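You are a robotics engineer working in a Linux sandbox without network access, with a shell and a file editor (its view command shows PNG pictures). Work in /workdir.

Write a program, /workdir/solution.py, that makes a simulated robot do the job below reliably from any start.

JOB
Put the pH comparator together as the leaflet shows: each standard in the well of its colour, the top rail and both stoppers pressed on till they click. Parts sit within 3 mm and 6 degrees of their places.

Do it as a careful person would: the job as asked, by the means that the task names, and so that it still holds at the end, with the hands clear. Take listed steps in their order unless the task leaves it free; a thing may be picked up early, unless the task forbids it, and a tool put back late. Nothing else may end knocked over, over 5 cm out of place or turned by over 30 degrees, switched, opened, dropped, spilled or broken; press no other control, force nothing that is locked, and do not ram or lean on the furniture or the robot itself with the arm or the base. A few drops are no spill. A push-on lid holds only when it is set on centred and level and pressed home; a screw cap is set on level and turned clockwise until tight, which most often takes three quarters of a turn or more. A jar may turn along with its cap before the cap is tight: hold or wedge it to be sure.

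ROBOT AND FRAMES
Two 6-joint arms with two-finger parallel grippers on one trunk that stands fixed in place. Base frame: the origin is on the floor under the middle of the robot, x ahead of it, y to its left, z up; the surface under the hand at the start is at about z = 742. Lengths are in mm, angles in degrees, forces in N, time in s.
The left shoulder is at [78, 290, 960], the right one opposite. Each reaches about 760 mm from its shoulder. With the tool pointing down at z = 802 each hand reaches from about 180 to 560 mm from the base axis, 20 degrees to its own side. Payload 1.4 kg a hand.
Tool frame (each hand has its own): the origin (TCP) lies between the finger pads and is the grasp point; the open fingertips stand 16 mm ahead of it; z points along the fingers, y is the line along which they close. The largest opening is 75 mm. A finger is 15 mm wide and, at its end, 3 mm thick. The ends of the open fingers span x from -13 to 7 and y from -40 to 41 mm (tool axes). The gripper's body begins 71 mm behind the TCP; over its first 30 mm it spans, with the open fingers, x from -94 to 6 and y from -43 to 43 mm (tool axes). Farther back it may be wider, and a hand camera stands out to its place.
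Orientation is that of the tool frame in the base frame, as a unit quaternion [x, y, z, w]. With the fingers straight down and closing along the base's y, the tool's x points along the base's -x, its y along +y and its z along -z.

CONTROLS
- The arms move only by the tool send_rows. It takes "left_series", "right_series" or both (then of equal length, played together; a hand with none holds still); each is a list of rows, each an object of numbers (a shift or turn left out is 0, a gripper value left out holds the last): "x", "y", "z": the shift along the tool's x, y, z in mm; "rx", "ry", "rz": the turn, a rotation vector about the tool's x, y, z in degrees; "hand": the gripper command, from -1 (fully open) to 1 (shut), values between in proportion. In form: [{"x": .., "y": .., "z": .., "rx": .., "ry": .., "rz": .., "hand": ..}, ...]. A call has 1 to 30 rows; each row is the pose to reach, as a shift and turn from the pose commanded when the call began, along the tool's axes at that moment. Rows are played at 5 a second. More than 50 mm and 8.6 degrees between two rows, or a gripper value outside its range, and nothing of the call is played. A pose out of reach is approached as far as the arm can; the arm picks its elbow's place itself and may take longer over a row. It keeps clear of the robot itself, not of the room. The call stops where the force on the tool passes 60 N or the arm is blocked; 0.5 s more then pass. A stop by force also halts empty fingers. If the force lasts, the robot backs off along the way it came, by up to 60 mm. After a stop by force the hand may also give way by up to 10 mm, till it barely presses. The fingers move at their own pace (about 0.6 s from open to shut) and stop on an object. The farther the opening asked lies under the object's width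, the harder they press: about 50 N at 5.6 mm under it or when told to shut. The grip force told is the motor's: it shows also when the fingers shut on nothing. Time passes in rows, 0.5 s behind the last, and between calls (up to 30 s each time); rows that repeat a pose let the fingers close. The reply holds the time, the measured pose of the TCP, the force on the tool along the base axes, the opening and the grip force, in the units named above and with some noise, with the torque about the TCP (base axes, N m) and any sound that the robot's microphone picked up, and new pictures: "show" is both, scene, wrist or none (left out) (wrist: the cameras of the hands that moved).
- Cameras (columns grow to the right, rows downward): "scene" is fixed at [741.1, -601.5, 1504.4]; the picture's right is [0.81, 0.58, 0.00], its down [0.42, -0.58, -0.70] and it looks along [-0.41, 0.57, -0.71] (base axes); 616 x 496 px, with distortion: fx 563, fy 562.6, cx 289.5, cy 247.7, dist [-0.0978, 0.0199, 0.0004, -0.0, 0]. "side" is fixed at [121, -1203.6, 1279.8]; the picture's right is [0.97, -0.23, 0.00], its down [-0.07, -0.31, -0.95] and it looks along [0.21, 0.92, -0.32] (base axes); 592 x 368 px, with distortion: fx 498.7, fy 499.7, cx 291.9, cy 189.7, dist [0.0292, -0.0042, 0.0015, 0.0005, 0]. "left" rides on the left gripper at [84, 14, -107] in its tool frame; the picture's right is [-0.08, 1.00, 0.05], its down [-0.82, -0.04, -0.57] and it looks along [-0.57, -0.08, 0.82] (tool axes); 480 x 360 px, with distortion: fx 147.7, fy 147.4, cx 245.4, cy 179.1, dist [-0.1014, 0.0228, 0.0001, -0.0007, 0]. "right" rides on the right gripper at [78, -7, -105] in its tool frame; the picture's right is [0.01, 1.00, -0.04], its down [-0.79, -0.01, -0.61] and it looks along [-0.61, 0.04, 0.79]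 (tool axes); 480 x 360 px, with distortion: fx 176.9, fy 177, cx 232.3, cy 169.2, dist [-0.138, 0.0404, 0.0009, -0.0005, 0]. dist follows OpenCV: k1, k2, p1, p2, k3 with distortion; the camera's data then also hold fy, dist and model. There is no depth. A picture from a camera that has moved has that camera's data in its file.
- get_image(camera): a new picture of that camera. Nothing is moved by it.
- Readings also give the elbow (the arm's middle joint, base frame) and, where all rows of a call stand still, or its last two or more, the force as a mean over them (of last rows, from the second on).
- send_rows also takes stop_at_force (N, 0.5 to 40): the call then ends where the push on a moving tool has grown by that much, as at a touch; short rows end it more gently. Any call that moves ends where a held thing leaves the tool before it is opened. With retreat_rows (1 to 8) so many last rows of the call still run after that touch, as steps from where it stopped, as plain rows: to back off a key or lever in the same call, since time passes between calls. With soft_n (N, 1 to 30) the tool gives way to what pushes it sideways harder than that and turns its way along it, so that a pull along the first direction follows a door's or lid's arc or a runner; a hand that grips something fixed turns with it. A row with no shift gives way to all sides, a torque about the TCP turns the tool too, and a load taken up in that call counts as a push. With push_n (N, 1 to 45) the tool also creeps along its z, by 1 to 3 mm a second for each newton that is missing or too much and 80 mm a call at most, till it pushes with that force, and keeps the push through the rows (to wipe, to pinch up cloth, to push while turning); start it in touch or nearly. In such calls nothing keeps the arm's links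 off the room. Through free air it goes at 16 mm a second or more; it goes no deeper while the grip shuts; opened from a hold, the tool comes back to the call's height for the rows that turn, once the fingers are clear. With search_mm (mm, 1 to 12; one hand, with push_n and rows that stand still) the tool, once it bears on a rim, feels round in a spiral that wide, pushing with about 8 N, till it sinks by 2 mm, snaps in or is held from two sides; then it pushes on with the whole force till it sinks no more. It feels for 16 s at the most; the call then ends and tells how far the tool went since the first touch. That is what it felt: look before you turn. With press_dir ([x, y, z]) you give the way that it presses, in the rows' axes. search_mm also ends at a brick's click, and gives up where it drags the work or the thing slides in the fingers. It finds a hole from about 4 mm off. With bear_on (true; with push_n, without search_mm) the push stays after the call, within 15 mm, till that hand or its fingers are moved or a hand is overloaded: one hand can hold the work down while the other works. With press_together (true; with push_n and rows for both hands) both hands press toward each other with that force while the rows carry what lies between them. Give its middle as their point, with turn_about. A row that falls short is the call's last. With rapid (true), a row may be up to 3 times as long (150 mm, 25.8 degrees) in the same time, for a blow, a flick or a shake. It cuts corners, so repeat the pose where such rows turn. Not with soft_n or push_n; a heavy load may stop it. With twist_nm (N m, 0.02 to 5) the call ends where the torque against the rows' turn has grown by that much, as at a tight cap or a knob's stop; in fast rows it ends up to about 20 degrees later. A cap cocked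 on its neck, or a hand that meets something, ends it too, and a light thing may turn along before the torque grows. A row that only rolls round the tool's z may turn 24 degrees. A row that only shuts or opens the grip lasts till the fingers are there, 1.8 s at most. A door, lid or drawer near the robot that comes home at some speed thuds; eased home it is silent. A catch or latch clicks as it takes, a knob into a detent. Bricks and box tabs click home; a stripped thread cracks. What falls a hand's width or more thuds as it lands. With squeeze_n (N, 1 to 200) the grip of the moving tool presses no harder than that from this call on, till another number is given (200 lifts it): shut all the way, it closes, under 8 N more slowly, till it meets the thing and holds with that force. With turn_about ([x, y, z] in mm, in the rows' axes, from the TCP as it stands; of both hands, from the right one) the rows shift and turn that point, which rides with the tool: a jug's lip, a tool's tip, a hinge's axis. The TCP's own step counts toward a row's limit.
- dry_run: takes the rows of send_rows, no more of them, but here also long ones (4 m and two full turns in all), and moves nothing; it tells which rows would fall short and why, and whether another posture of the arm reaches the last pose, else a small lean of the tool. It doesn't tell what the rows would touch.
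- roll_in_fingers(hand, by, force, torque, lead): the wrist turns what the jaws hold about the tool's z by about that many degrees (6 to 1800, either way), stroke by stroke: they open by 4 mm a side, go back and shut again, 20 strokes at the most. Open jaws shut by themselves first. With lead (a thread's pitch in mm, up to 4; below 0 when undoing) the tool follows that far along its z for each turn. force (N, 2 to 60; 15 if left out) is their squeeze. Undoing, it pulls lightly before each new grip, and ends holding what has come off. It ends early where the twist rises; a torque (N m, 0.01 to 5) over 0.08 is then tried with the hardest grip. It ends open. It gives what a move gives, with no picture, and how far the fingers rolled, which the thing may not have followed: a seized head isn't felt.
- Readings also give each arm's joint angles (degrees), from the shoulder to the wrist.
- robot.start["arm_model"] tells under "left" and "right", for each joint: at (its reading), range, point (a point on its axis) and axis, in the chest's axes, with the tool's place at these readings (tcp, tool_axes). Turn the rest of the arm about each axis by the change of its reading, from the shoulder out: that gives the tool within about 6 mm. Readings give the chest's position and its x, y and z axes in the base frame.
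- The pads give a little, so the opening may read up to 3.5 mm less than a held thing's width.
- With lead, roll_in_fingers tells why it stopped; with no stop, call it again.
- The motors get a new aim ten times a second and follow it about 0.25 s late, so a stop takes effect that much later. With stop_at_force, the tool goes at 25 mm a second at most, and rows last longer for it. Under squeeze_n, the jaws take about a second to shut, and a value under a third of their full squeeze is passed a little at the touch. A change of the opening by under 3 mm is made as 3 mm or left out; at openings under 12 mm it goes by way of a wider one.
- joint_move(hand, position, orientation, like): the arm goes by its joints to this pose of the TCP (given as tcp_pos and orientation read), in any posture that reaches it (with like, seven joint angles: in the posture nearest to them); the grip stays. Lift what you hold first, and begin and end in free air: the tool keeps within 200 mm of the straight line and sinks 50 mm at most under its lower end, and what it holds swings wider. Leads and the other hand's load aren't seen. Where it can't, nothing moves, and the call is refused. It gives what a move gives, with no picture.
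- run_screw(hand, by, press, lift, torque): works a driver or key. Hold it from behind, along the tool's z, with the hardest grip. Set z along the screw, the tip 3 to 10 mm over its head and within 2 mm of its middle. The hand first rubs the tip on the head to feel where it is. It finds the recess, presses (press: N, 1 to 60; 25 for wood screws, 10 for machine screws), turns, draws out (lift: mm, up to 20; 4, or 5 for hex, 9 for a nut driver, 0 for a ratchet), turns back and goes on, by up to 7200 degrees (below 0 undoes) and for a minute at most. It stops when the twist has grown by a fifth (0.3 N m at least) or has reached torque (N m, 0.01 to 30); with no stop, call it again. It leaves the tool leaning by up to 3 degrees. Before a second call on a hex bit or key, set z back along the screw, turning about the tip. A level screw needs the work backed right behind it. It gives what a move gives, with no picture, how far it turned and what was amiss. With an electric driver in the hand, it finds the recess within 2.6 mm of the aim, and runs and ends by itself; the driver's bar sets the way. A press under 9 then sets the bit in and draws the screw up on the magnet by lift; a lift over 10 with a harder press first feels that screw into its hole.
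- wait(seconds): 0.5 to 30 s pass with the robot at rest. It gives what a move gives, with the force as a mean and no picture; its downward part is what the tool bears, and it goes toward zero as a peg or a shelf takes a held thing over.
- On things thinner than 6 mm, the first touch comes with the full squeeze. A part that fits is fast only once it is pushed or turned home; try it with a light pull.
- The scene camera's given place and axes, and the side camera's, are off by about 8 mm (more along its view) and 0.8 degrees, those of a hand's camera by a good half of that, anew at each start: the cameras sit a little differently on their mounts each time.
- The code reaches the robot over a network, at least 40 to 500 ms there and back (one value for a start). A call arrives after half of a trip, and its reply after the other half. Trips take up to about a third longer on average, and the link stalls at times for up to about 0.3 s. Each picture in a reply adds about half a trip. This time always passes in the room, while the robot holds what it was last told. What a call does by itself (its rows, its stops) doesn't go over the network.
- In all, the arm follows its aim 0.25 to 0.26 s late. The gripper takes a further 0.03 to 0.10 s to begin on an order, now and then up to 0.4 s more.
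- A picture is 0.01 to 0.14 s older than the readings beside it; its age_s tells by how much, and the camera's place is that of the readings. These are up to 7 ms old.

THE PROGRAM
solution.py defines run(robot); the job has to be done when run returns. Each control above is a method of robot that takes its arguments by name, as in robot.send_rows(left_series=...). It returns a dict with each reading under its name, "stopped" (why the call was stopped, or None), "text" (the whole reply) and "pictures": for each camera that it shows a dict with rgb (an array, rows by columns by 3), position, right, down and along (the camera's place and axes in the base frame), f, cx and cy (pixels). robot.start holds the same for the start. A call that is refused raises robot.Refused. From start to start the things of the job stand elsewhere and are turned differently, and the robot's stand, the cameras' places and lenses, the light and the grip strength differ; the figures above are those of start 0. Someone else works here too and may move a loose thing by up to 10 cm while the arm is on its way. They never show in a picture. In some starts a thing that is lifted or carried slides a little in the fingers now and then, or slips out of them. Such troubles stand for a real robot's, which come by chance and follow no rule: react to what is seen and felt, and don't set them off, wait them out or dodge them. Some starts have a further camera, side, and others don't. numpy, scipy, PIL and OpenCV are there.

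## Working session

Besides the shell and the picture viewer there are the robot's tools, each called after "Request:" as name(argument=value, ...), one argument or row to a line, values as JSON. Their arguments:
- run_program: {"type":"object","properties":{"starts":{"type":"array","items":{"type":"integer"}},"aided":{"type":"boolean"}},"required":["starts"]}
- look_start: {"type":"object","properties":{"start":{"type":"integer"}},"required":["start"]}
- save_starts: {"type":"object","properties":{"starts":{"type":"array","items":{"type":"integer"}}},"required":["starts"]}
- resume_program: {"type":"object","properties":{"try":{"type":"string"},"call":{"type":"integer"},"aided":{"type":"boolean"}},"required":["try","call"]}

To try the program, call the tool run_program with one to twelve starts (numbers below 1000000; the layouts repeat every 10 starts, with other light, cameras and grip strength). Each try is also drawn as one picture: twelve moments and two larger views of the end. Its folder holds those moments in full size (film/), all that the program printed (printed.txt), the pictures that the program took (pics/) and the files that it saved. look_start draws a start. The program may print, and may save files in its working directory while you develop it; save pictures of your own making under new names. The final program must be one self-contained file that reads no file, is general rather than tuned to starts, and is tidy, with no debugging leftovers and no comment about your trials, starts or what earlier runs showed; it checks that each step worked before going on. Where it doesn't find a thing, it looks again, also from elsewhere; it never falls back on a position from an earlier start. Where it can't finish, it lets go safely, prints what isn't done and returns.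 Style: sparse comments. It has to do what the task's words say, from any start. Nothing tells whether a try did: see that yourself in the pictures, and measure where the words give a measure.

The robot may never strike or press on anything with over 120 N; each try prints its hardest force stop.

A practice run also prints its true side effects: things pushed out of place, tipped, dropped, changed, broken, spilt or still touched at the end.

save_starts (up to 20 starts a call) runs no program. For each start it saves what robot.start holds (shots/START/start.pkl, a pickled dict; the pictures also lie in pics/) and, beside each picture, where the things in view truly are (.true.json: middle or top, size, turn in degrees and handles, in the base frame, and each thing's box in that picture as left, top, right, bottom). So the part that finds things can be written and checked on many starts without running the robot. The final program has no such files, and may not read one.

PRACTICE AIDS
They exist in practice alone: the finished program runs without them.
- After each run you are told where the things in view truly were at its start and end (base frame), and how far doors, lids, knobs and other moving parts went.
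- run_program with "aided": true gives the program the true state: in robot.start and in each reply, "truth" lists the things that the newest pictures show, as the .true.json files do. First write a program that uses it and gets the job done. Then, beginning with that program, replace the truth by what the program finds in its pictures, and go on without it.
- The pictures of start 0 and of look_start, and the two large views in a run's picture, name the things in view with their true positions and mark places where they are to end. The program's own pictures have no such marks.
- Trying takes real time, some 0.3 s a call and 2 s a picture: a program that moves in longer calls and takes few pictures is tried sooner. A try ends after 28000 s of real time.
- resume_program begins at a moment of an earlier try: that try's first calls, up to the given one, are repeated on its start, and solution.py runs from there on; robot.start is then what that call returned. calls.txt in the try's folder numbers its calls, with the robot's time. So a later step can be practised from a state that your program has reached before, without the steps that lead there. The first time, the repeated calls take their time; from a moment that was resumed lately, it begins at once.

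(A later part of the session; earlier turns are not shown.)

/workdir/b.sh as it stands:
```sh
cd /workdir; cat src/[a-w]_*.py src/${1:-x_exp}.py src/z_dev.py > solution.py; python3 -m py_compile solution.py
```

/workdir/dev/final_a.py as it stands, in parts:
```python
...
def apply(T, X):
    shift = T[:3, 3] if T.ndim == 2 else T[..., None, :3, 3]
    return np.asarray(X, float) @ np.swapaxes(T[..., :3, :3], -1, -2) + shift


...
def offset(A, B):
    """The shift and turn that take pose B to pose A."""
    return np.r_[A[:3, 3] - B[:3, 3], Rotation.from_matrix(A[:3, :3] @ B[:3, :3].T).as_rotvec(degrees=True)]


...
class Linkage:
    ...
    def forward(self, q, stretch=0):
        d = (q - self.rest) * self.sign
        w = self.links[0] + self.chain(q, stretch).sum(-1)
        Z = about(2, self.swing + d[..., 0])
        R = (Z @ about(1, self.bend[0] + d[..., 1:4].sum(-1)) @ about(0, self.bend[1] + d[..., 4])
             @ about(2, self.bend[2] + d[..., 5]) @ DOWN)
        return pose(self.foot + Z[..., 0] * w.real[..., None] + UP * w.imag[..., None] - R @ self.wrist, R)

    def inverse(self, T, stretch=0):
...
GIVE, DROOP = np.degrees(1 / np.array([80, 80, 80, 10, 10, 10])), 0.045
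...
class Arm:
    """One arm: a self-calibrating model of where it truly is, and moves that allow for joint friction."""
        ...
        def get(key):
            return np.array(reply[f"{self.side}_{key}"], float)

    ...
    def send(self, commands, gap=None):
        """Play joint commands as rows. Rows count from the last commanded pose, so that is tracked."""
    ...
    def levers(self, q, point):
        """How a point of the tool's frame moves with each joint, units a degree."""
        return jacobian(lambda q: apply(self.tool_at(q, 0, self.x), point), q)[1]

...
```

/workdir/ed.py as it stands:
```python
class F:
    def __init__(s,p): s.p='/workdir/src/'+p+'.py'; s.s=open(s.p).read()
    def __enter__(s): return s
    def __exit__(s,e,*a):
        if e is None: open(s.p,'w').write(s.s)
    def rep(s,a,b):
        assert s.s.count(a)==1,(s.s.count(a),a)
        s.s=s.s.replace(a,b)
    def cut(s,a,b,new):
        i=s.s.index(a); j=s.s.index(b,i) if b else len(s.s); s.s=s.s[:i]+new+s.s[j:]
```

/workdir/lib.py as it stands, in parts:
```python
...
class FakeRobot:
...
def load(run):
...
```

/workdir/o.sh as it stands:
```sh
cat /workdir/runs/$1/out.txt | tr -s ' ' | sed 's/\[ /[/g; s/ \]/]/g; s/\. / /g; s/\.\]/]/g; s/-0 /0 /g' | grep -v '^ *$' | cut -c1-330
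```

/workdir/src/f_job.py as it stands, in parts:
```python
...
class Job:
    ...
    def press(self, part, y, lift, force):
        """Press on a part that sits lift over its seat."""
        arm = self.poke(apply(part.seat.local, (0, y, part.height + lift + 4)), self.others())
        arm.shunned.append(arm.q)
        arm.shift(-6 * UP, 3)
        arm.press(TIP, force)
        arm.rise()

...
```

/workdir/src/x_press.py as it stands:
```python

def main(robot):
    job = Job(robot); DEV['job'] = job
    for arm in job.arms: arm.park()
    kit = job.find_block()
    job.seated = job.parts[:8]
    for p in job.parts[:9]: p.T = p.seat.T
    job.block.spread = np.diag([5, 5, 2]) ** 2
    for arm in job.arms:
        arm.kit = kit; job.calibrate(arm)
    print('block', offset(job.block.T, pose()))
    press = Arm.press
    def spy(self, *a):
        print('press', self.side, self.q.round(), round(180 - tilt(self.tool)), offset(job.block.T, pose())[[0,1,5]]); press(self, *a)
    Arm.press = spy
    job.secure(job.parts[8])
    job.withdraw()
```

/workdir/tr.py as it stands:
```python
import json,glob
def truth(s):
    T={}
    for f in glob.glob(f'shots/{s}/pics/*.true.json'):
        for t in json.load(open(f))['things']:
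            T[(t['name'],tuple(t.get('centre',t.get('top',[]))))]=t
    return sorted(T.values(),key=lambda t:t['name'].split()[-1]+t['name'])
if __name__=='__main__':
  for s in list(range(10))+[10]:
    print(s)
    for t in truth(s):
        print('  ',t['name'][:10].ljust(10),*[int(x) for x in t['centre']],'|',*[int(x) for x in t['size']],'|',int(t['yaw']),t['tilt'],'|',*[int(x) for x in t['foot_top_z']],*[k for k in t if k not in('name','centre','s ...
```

```bash
cd /workdir && sh o.sh $(basename $(ls -d runs/040*)) | cut -c1-80 | sed 's/ False//' | tr '\n' '|' | cut -c1-3600
```

```text
block [8.67 0.69 0 0 0 0.05]| lifts [0.8 1.2] 0.62 0.7|2.0 1.1 press right [29 66 40 28 87 -7] 44 [8.63 0.75 0.06]| [2.2 1.1 8.7] [15.6 6.7 80.2]| [1.6 1.6 13.1] [14.8 6.9 78.4]| [-1.4 -0.4 15.6] [12.8 6.3 75.6]| [-3.3 -0.7 17.6] [12 6.3 73.9]| [1.7 1.3 22.4] [10 6.5 69.8]| [0.7 0.8 25.2] [8.1 5.6 62.6]|<< 67 send_rows stopped in row 4 (right hand): the arm was blocked (hand on some|top rail: right hand: stopped in row 4 (right hand): the arm was blocked (hand o| lifts [1 1] 0.59 0.66|1.4 1.8 2.6 1.3 press left [21 61 46 38 92 2] 35 [14.19 2.75 -0.58]| [1.3 -0.1 10.6] [16.9 70.9 78.8]| [-0.3 -0.4 11.5] [16 71.2 77.6]| [-0.2 -0.5 17.4] [15.1 71.4 75.3]| [-2.2 -0.3 20.3] [13.2 72 73.2]| [-3.7 1.2 22.7] [11.2 72.7 70.3]| [-0.4 0 26.3] [9.3 73.6 63.4]| [-5.6 2.4 29.8] [8.7 73.6 62.2]|<< 91 send_rows stopped in row 4 (left hand): the arm was blocked (hand on somet|top rail: left hand: stopped in row 4 (left hand): the arm was blocked (hand on | lifts [0.5 0.5] 0.55 0.65|2.7 3.3 2.7 1.7 1.1 press right [26 68 34 40 104 14] 38 [16.76 2.43 -0.82]| [-0.7 0 6.5] [20.8 -63.2 80]| [-1.6 -0.2 11.5] [20.3 -63.2 77.4]| [-3.8 0.9 15] [18.8 -63.2 75]| [-0.9 0.1 19.6] [16.6 -63.6 71.7]| [-3.1 0.4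 22.5] [15.9 -63.5 69.7]| [-0.1 1.1 24.9] [14.2 -63.5 62.6]| [-4.7 -1.8 29.2] [13.8 -63.4 60.4]|<< 116 send_rows stopped in row 4 (right hand): the arm was blocked (hand on som|top rail: right hand: stopped in row 4 (right hand): the arm was blocked (hand o| lifts [1 0.9] 0.62 0.77|2.1 1.7 2.0 0.2 press left [22 68 37 33 73 -19] 45 [23.07 3.01 1.24]| [-1.4 0.4 5.7] [29 -1.4 78.4]| [-2.8 1 8.6] [27.8 -1.4 76.6]| [-0.2 -1 13.7] [25.8 -0.5 74.4]| [1.1 -0.5 16.6] [26 -0.7 70.6]| [0 -0.1 20.5] [25.8 -0.8 69.1]|<< 138 send_rows stopped in row 4 (left hand): the arm was blocked (hand on some|top rail: left hand: stopped in row 4 (left hand): the arm was blocked (hand on | lifts [1 0.8] 0.5 0.68|2.2 1.7 2.0 3.2 2.7 2.0 1.7 press left [23 67 36 43 107 20] 38 [27.45 1.5 1.12]| [1.4 -0.7 8.7] [28.7 70.4 78.2]| [-1.3 0.6 10.9] [28.1 70.3 76.6]| [1 -0.7 17.1] [27 70.5 74.7]| [-1 0.8 18.9] [25 71.5 72.3]| [-3 1.1 22.4] [23.2 71.9 69.4]| [-0.4 -0.9 25.4] [21.8 72.5 64]| [-2.2 0.2 27.3] [20.6 72.8 61.1]|<< 162 send_rows stopped in row 4 (left hand): the arm was blocked (hand on some|top rail: left hand: stopped in row 4 (left hand): the arm was blocked (hand on | lifts [0.8 0.8] 0.61 0.76|2.5 1.0 press right [20 67 37 34 75 -22] 42 [27.12 0.91 0.98]| [3 1 9.4] [35.9 -66.2 80.2]| [2.3 1.8 13.6] [35.5 -66.8 77.8]| [-4.4 -0.5 13.2] [33.5 -67.3 75.2]| [-0.8 0.3 19.4] [31.9 -67.1 71.9]| [-0.2 0 22] [31.1 -67.2 69.7]| [0.8 0.8 24.7] [29.5 -67.5 62.8]|<< 182 send_rows stopped in row 4 (right hand): the arm was blocked (hand on som|top rail: right hand: stopped in row 4 (right hand): the arm was blocked (hand o| lifts [1.5 0.9] 0.55 0.51|1.3 2.0 1.8 0.6 press left [25 63 50 20 89 -2] 48 [33.11 3.05 2.9]| [-3.1 1.1 5.2] [33.5 0.3 78.9]| [-4.7 2.4 9.7] [34.6 0.5 77]| [-2 -0.4 12.6] [34 0.4 74.7]|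 [0.5 -0.5 16.8] [33.3 0.4 71.3]| [-1 -0.5 22.1] [34.4 -0.4 68.7]|<< 204 send_rows stopped in row 4 (left hand): the arm was blocked (hand on some|top rail: left hand: stopped in row 4 (left hand): the arm was blocked (hand on | lifts [1.2 0.9] 0.57 0.65|1.5 1.7 0.2 press left [24 59 54 27 109 19] 44 [32.67 2.76 2.89]| [-1.5 0.4 7.6] [30.4 70.4 78.7]| [-0.7 -0.1 10.5] [29.6 70.3 77.3]| [-2.1 0.8 15.5] [27.7 70.7 74.7]| [-1.9 0.1 20.5] [25.6 71.7 71]| [-1.1 0.2 22] [24.6 71.5 69.5]| [-0.6 -0.5 25.9] [22.7 72.4 62.4]|<< 228 send_rows stopped in row 4 (left hand): the arm was blocked (hand on some|
```

```bash
cd /workdir && export OMP_NUM_THREADS=1 OPENBLAS_NUM_THREADS=1 && cat > t2.py <<'E'
from lib import *
for r in ('040_start113','036_start41','037_start51','032_start33','026_start9','031_start25'):
    L=pickle.load(open('runs/'+r+'/log.pkl','rb')); log=L['log']; M={m['i']:m for m in L['moves']}
    arms={s:Arm(FakeRobot(log[0][2]),s) for s in('left','right')}; best=[]
    for i,m in M.items():
        if m['force'][2]<15 or i-1 not in M: continue
        k=arms[m['side']].linkage
        def lag(c): d=offset(k.forward(c),k.forward(m['q'])); return round(norm(d[:3])),round(norm(d[3:]),1),(c-m['q'])[1:5].round(1)
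        B='blocked' in (log[i+1][2].get('stopped') or '')
        if B: print(r[-3:],'last ok',*lag(m['cmd'][-1]),'blocked',*lag(2*m['cmd'][-1]-M[i-1]['cmd'][-1]))
        best.append(lag(m['cmd'][-1]))
    print(r,'max ok',max(b[0] for b in best),max(b[1] for b in best),np.max([abs(b[2]) for b in best],0))
E
python3 t2.py | tr -s ' '
```

```text
113 last ok 226 37.1 [11. 7.1 19. 0.9] blocked 258 43.0 [12.8 8.2 22. 1. ]
113 last ok 211 35.2 [12.5 7.1 15.6 -1.3] blocked 236 39.8 [14.2 8.1 17.5 -1.4]
113 last ok 227 37.6 [12.6 7.7 17.1 -3.5] blocked 254 42.4 [14.3 8.7 19.2 -4. ]
113 last ok 198 32.4 [10.2 5.4 16.9 2.7] blocked 232 38.5 [12. 6.5 20. 3.4]
113 last ok 211 35.0 [12.6 6.8 15.2 -5. ] blocked 237 39.8 [14.3 7.8 17.2 -5.7]
113 last ok 217 35.2 [10.5 8.1 16.5 4.4] blocked 248 40.7 [12.3 9.1 19.1 5.1]
113 last ok 212 34.7 [ 9.7 6.2 18.9 -0.6] blocked 249 41.4 [11.5 7.4 22.5 -0.6]
113 last ok 207 34.5 [11.1 6.5 16.5 -5. ] blocked 237 40.1 [12.8 7.5 19.3 -5.8]
113 last ok 209 34.3 [ 9.9 6. 18.4 -1.6] blocked 244 40.7 [11.7 7.1 21.8 -1.9]
040_start113 max ok 227 37.6 [12.6 8.1 19. 5. ]
t41 last ok 194 25.9 [17.1 8.2 0.6 -0.7] blocked 209 28.1 [18.5 8.9 0.7 -0.7]
036_start41 max ok 194 25.9 [17.1 8.2 0.9 0.8]
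t51 last ok 206 33.2 [13.7 7.7 11.7 -0.1] blocked 228 37.4 [15.3 8.7 13.3 -0. ]
037_start51 max ok 206 33.2 [13.7 7.7 11.7 0.6]
032_start33 max ok 225 36.9 [15.1 8.3 13.6 0.9]
026_start9 max ok 205 32.4 [15.3 8.5 11. 7.6]
031_start25 max ok 183 29.1 [14.8 7.7 6.5 0.3]
```

```bash
cd /workdir && python3 - <<'E'
from ed import F
with F('d_arm') as f:
    f.cut('    def press(self, point, most):','    def fingers','''    def press(self, point, most):
        """Bear straight down with a point of the tool, harder and harder until something snaps, then ease off.

        The soft arm can't rest far behind its command, so the higher forces come as strokes that return at once.
        """
        start = base = self.linkage.inverse(self.command)
        height = apply(self.tool, point)[2]
        for force in range(4, most + 1, 4):
            command = start - GIVE * force * np.degrees(self.levers(self.q, point)[2]) / 1000
            lead, step = (norm((self.linkage.forward(command) - T)[:3, 3]) for T in (self.reading, self.command))
            if lead < 190:
                self.send([*np.linspace(base, command, 4)[1:], command])
                base = command
            else:
                stroke = np.linspace(base, command, int(step / 44) + 2)
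                self.send([*stroke[1:], *stroke[::-1]])
            print('   ', force, round(lead), self.force, apply(self.tool, point).round(1), self.snapped)  # DBG
            if self.snapped or apply(self.tool, point)[2] < height - 10 - force / 2.2:
                break
        self.send(np.linspace(base, start, 8)[1:])

''')
E
sed -i 's/    job.secure(job.parts\[8\])/    for y in (0, 70):\n        job.seat_fit(job.parts[8], [job.face_block((-110, 50, 180))])\n        try:\n            if not any(a.snapped for a in job.arms): job.press(job.parts[8], y, 1, 56)\n        except Setback as e: print(e)\n    job.face_block((-110, 50, 180)); print(offset(job.block.T, pose()))/' src/x_press.py; sh b.sh x_press
```

```text
(no output)
```

Request:
resume_program(
  try="038_start113",
  call=386,
)

```text
start 113: the program ran to its end; ended at 1161 s after 83 calls; force stops 0; side effects: none; picture: runs/041_start113/film.png
truly, at the start (base frame, mm): green standard middle [438.0, 276.0, 782.0], turned 120.0 degrees; purple standard middle [562.0, 246.0, 782.0], turned -86.0 degrees; orange standard middle [558.0, 306.0, 782.0], turned -140.0 degrees; blue standard middle [604.0, 336.0, 782.0], turned 45.0 degrees; red standard middle [486.0, 323.0, 782.0], turned -20.0 degrees; teal standard middle [496.0, 266.0, 782.0], turned -31.0 degrees; yellow standard middle [451.0, 239.0, 782.0], turned 77.0 degrees; opal screen middle [490.0, -255.0, 781.0], turned 107.0 degrees; comparator cell middle [543.0, -324.0, 777.0], turned 74.0 degrees; comparator cell middle [440.0, -342.0, 770.0], turned 47.0 degrees; indicator bottle middle [630.0, -398.0, 773.0], turned 150.0 degrees; top rail middle [501.0, 215.0, 760.0], turned 6.0 degrees; cell stopper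 middle [526.0, -164.0, 762.0], turned 165.0 degrees; cell stopper middle [425.0, -122.0, 755.0], turned -49.0 degrees
truly, at the end (base frame, mm): green standard middle [636.0, 12.0, 789.0], turned 121.0 degrees; purple standard middle [642.0, -77.0, 789.0], turned -135.0 degrees; orange standard middle [632.0, 71.0, 789.0], turned -142.0 degrees; blue standard middle [640.0, -48.0, 789.0], turned 37.0 degrees; red standard middle [630.0, 100.0, 789.0], turned -21.0 degrees; teal standard middle [638.0, -18.0, 789.0], turned -40.0 degrees; yellow standard middle [634.0, 41.0, 789.0], turned 77.0 degrees; opal screen middle [651.0, 14.0, 788.0], turned -86.0 degrees; comparator cell middle [543.0, -324.0, 777.0], turned 74.0 degrees; comparator cell middle [440.0, -342.0, 770.0], turned 47.0 degrees; indicator bottle middle [630.0, -398.0, 773.0], turned 150.0 degrees; top rail middle [636.0, 12.0, 821.0], turned -86.0 degrees; cell stopper middle [526.0, -164.0, 762.0], turned 165.0 degrees; cell stopper middle [425.0, -122.0, 755.0], turned -49.0 degrees
 cpu 9 pics 21
```

```bash
cd /workdir && sh o.sh $(basename $(ls -d runs/041*)) | cut -c1-80 | sed 's/ False//' | tr '\n' '|' | cut -c1-2600
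```

```text
block [8.61 0.75 0 0 0 0.05]| lifts [0.8 1.5] 0.58 0.7|7.4 4.0 3.1 1.2 press left [27 63 46 30 91 -1] 42 [8.56 0.8 0.06]| 4 62 [1 -1.5 9.5] [11.7 -3.3 80.1]| 8 99 [-2.7 0.4 11] [10.8 -2.6 78.4]| 12 133 [-2.5 1.1 13.8] [8.9 -2 76.3]| 16 165 [-0.8 0.2 20] [7.5 -1.2 73.4]| 20 194 [0.6 -0.8 19.4] [6.9 -0.7 72.3]| 24 225 [-2.1 0.8 19.4] [8 -1.3 74.1]| 28 259 [-3.1 1.5 20.2] [8.3 -1.7 74.4]| 32 289 [-5.2 2.1 19] [7.4 -3.2 74.5]|<< 72 send_rows heard: snap >>| 36 317 [-3.8 1.6 20.4] [7.4 -1.7 72.9] True| lifts [-0.6 -0.3] 0.48 0.65|[13.35 -3.09 0 0 0 -0.19]|
```

```bash
cd /workdir && ls && wc -l src/* && cat src/e_plan.py
```

```text
__pycache__
an.sh
b.sh
bias.py
dev
dr.py
e.py
e2.py
ed.py
fin.sh
fit0.pkl
fl.py
lib.py
mk.py
mont.py
o.sh
ph.py
ph.sh
pics
pl.py
pr.py
rc.py
runs
shots
sl.py
solution.py
src
st.py
start0
t.py
t1.py
t2.py
t3.py
t4.py
tidy.py
tr.py
up.py
v
   197 src/a_geom.py
    47 src/b_kit.py
   201 src/c_vis.py
   242 src/c_wfind.py
   390 src/d_arm.py
   225 src/e_plan.py
   578 src/f_job.py
    29 src/x_exp.py
     1 src/x_full.py
    18 src/x_noise.py
    22 src/x_press.py
     9 src/x_res.py
    55 src/z_dev.py
  2014 total
# ---------------------------------------------------------------- planning

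# For each kind: the height that the fingers reach down from, and how deep under it they may pinch.
PINCHES = {"screen": (56, (12,)), "standard": (57, (7, 9.5)), "rail": (20.2, (5.5,)), "cell": (48.3, (7, 10)),
           "stopper": (18.5, (5.3,)), "bottle": (36.6, (6.5,))}
MIDDLE = np.array([-100, 0, 0])


class Spot:
    """A place for a part on the block or the board, at some depth under the opening that leads to it.

    entries are the poses, in the spot's frame, in which the part may be let go; rest is the one that it then takes.
    """

    def __init__(self, base, local, depth, entries, rest=np.eye(4), price=12):
        self.base, self.local, self.depth, self.price = base, local, depth, price
        self.entries, self.rest = entries.reshape(-1, 4, 4), rest
        self.over = max(OVER_Z - local[2, 3], depth + 14)

    @property
    def T(self):
        return self.base.T @ self.local


def turns(part):
    """The turns that leave a part as it is."""
    return pose(R=about(2, np.arange(0, 360, 10 if part.round else 180)))


def tipped(part, *angles):
    """The part's poses when tipped over the lower edge of its body, to all sides."""
    edge = np.array([(np.sign(a) * part.solids[0].hi[0], 0, part.solids[0].lo[2]) for a in angles])
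    return turns(part)[:, None] @ pose(edge, about(1, angles)) @ pose(-edge)


def hand_points(arm, gap):
    points = []
    for z in (16, 11, 5, -1, -7, -15, -25, -35, -45, -53, -60):
        x0, x1, thick = (np.interp(-z, -FINGER[:, 0], FINGER[:, k]) for k in (1, 2, 3))
        ys = np.outer((-1, 1), (gap / 2, gap / 2 + thick)).ravel()
        points.append(grid(np.linspace(x0, x1, 2 + int((x1 - x0) / 9)), ys, (z,)).T)
    points += [grid(np.linspace(-94, 7, 8), np.linspace(-45, 45, 7), (-65,)).T, grid((-94, 7), (-45, 0, 45), (-101,)).T,
               grid((-75, -13), (-30, 30), (-140, -200)).T, grid((25, 45), (-12, 12), (-100,)).T,
               grid(*[(-15, 0, 15)] * 3).T + arm.bracket[:3, 3] + [6, 0, -6]]
    return np.concatenate(points) / arm.x[SCALE]


def clearance(X, things):
    """For each set of points, the least distance to the things, the bench and the leaflet behind it."""
    d = np.minimum(X[..., 2] - TABLE_Z, 0.85 * (165 + 0.6 * X[..., 2] - X[..., 0]))
    low = X[..., 2] < SAFE_Z + 10
    if low.any():
        P = X[low]
        middle, span = P.mean(0), norm(P - P.mean(0), axis=1).max() + 20
        near = [BOARD] + [thing for thing in things if thing.distance(middle) < span]
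        d[low] = np.min([d[low]] + [thing.distance(P) for thing in near], axis=0)
    return d.min(-1)


def pinching(point, R, depth):
    """Tool poses that have a point between the pads, depth behind their tips."""
    return pose(point - (R @ np.c_[2 - 0.364 * depth, 0 * depth, 16 - depth][..., None])[..., 0], R)


def top_grips(part):
    """Holds from over the part's top, or over the face that a rolled rail turns up."""
    top, depths = PINCHES[part.kind]
    frame = upper_face(part)[0] @ pose((3.5 - top) * UP) if part.kind == "rail" and tilt(part.T) > 45 else part.T
    pitches = -20, -10, 0, 8, 15, 21, 27, 33, 39, 45, 50
    pitch, depth, along = grid(pitches, depths, (0,) if part.round else range(-90, 91, 15))
    holds = pinching(np.c_[0 * along, along, top - depth], aim(90, pitch), depth)
    price = ((pitch - 15) / 15) ** 2 + 0.3 * (max(depths) - depth) + (along / 30) ** 2
    yield frame @ turns(part)[:, None] @ holds, price


def fallen_grips(part):
    """Holds on a round part that lies on its side or stands on its head."""
    (top, depths), lying = PINCHES[part.kind], bool(tilt(part.T) < 140)
    level = about(2, heading(part.T[:3, 2])) @ about(1, (tilt(part.T) - 90) * lying)
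    across = [top - depths[0]] + [top / 2, top / 4] * (top > 30), range(0, 360, 180 if lying else 30)
    endwise = [part.height - part.half_width(UP)], (90, 270)
    for zs, yaws in [across] + [endwise] * lying:
        yaw, pitch, z = grid(yaws, (-42, -38, -33, -20, -10, 0, 10, 20, 30, 38, 43, 47), zs)
        s, c = np.sin(np.radians(pitch)), np.cos(np.radians(pitch))
        depth = np.minimum((part.radius - 2 - 4 * abs(s)) / (c + 0.364 * s), 5)
        T = pinching(apply(part.T, np.outer(z, UP)), level @ aim(yaw, pitch), depth)
        yield T[None], (pitch / 30) ** 2 + (zs[0] - z) / 8


def grips(part):
    """Tables of tool poses on the part and their columns' prices; a column is one hold, turned round the part."""
    if tilt(part.T) < 60 or not part.round:
        yield from top_grips(part)
    if tilt(part.T) > 30 and part.round:
        yield from fallen_grips(part)


def stance_costs(arm, T, shifts, radius, margin, things):
    """What tool poses cost with the fingers margin clear of a radius. They must stay in reach when shifted."""
    q = arm.joints_for(T)
    room = np.min([arm.linkage.room(q)] + [arm.room(shifted(T, d)) + 1.5 for d in shifts], axis=0)
    ok, cost = room > 3, np.full(room.shape, np.inf)
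    free = clearance(apply(T[ok], hand_points(arm, 2 * (radius + margin))), things)
    tight = 30 / np.clip(free, 1e-3, margin + 3) ** 2 + 15 / margin ** 2
    cost[ok] = np.where(free > 0.8, tight + (8 / room[ok]) ** 2 + (q[ok][:, 5] / 90) ** 2, np.inf)
    return cost + sum(25 * np.exp(-(norm(q - bad, axis=-1) / 15) ** 2) for bad in arm.shunned)


def takings(arm, T, half, things):
    """For each column of tool poses: the cost, pose and opening of its best one."""
    margins = (3, 5, 8)
    cost = np.concatenate([stance_costs(arm, T, [OVER_Z * UP], half, margin, things) for margin in margins])
    k, i = np.divmod(cost.argmin(0), len(T))
    return cost.min(0), T[i, np.arange(len(i))], 2 * (half + np.take(margins, k)) * arm.x[SCALE]


def easy_to_take(arms, part, things):
    return any((takings(arm, table, part.half_width((inv(part.T) @ table[0, 0])[:, 1]), things)[0] + price).min() < 18
               for arm, (table, price) in itertools.product(arms, grips(part)))


def landings(arm, part, spot, holds, things):
    """For each hold: the cost of bringing the part to a spot, and the entry that suits best."""
    lean = abs(tilt(spot.entries) - tilt(spot.rest))[:, None]
    # A bar that enters leaning is let go at the opening and pushed upright.
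    leaning = (lean[..., None] > 1) * (spot.depth > 0 and not part.round)
    height = leaning * (spot.depth - 3)
    P = shifted(spot.T @ spot.entries[:, None], height * UP)
    shifts = [(spot.over - height) * UP, leaning * (UP - P[..., :3, 2]) * (part.height - 8) + 15 * UP]
    cost = stance_costs(arm, P @ holds, shifts, part.half_width(holds[0, :, 1]), 3, things) + 6 * (lean > 1) + lean / 3
    cost[:, (spot.depth > 0) & (abs(holds[:, 2, 1]) > 0.5)] = np.inf
    return cost.min(0), spot.entries[cost.argmin(0)]


def best_poke(arms, point, things, shifts=()):
    """The cheapest way to bring shut fingertips to a point: arm and tool pose."""
    yaw, pitch = grid(range(-180, 180, 10), range(5, 54, 3))
    T = pose(point - aim(yaw, pitch) @ TIP, aim(yaw, pitch))
    cost = np.array([stance_costs(arm, T, [25 * UP, *shifts], -5, 5, things) + (pitch / 12) ** 2 for arm in arms])
    if cost.min() == np.inf:
        raise Setback("no hand reaches the place to press")
    k, i = divmod(cost.argmin(), len(T))
    return arms[k], T[i]


def best_carry(arms, part, spots, things):
    """For each spot, the cheapest way for one of the arms to take the part there: cost, arm, tool pose, opening."""
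    ways = [(np.inf, None, None, None)] * len(spots)
    for arm, (table, price) in itertools.product(arms, grips(part)):
        holds = inv(part.T) @ table[0]
        cost, T, gap = takings(arm, table, part.half_width(holds[0, :, 1]), things)
        ok = np.flatnonzero(cost < np.inf)
        for n, spot in enumerate(spots if len(ok) else ()):
            total = (cost + price)[ok] + landings(arm, part, spot, holds[ok], things)[0]
            if total.min() < ways[n][0]:
                ways[n] = total.min(), arm, T[ok[total.argmin()]], gap[ok[total.argmin()]]
    return ways


def open_places(things, room, count):
    """Places on the board with that much room round them, the first in reach of both arms, the rest far apart."""
    X = grid(range(-170, 90, 15), range(-270, 220, 15), (0,)).T
    X = X[np.min([thing.distance(X + 8 * UP) for thing in things], axis=0) > room]
    places, far = [], -norm(X - MIDDLE, axis=1)
    for _ in range(min(count, len(X))):
        places.append(X[far.argmax()])
        far = norm(X[:, None] - places, axis=2).min(1) - 0.3 * norm(X - MIDDLE, axis=1)
    return places


def vacant(spots, part, things):
    spine = np.linspace(*part.feet, 30) + 12 * UP
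    parts = [thing for thing in things if thing.kind in SHAPES]
    return [spot for spot in spots if all(p.distance(apply(spot.T, spine)).min() > part.radius + 4 for p in parts)]


def standing_spots(part, block, things):
    """Places where a part can stand for a while."""
    if part.kind == "standard":
        spots = ([Spot(RACKS, pose(c * (1, 1, 0)), c[2], turns(part), price=5) for c in HOLES]
                 + [Spot(block, pose(c - 12.5 * UP), 12.5, tipped(part, -8, 0, 8)) for c, _ in BLOCK_SOCKETS])
    elif part.kind == "screen":
        spots = [Spot(RACKS, pose((-156.8, y, 0)), 16, turns(part)) for y in (-245, -225, -265)]
    elif part.kind == "rail":
        spots = [Spot(RACKS, pose((-138.4, y, 2.7)), 0, tipped(part, -44, -36, 0, 36, 44)) for y in (19, -5, 42)]
    else:
        spots = [Spot(RACKS, pose(p), 0, tipped(part, -8, 0, 8)) for p in open_places(things, 26, 10)]
    return vacant(spots, part, things)


def lying_spots(part, things):
    """Places where a part can lie on its side, a round one with its foot away from the robot."""
    half, tips = part.half_width(UP), np.array([0, -12, 12] if part.round else [0, -18, 18, -25, 25])
    heights = part.radius * np.cos(np.radians(tips)) + half * np.sin(np.radians(abs(tips)))
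    lies = pose(np.outer(heights, UP), about(1, tips - 90)) @ pose((half - part.height) * UP)
    if part.round:
        places = itertools.product(open_places(things, part.height / 2 + 10, 6), (-80, -40, 0, 40, 80))
    else:
        beds = ((-138.4, 19, 11.4), 0), ((-40, 175, 6), 90), ((-40, -155, 6), 90)
        places = [(p, yaw + turned) for p, yaw in beds for turned in (0, 180) if part.kind == "rail"]
    entries = lies @ turns(part)[::3 if part.round else 1, None]
    return vacant([Spot(RACKS, pose(p, about(2, yaw)), 0, entries, lies[0]) for p, yaw in places], part, things)


def route(arms, part, seat, things):
    """The cheapest way to a part's seat, if need be over spots where it is taken anew.

    Returns the whole cost and, for the first carry, the spot, arm, tool pose and opening.
    """
    goals = [(0, seat)]

    def cheapest(T):
        ways = best_carry(arms, part.at(T), [spot for _, spot in goals], things)
        ways = [(cost + more, spot, *way) for (cost, *way), (more, spot) in zip(ways, goals)]
        return min(ways, key=lambda way: way[0])

    best = cheapest(part.T)
    for spots in standing_spots(part, seat.base, things), lying_spots(part, things) if tilt(part.T) > 30 else []:
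        if best[0] > 15 and spots:
            onward = [(cheapest(spot.T @ spot.rest)[0] + spot.price, spot) for spot in spots]
            goals += sorted((goal for goal in onward if goal[0] < best[0]), key=lambda goal: goal[0])[:12]
            best = cheapest(part.T)
    return best
```

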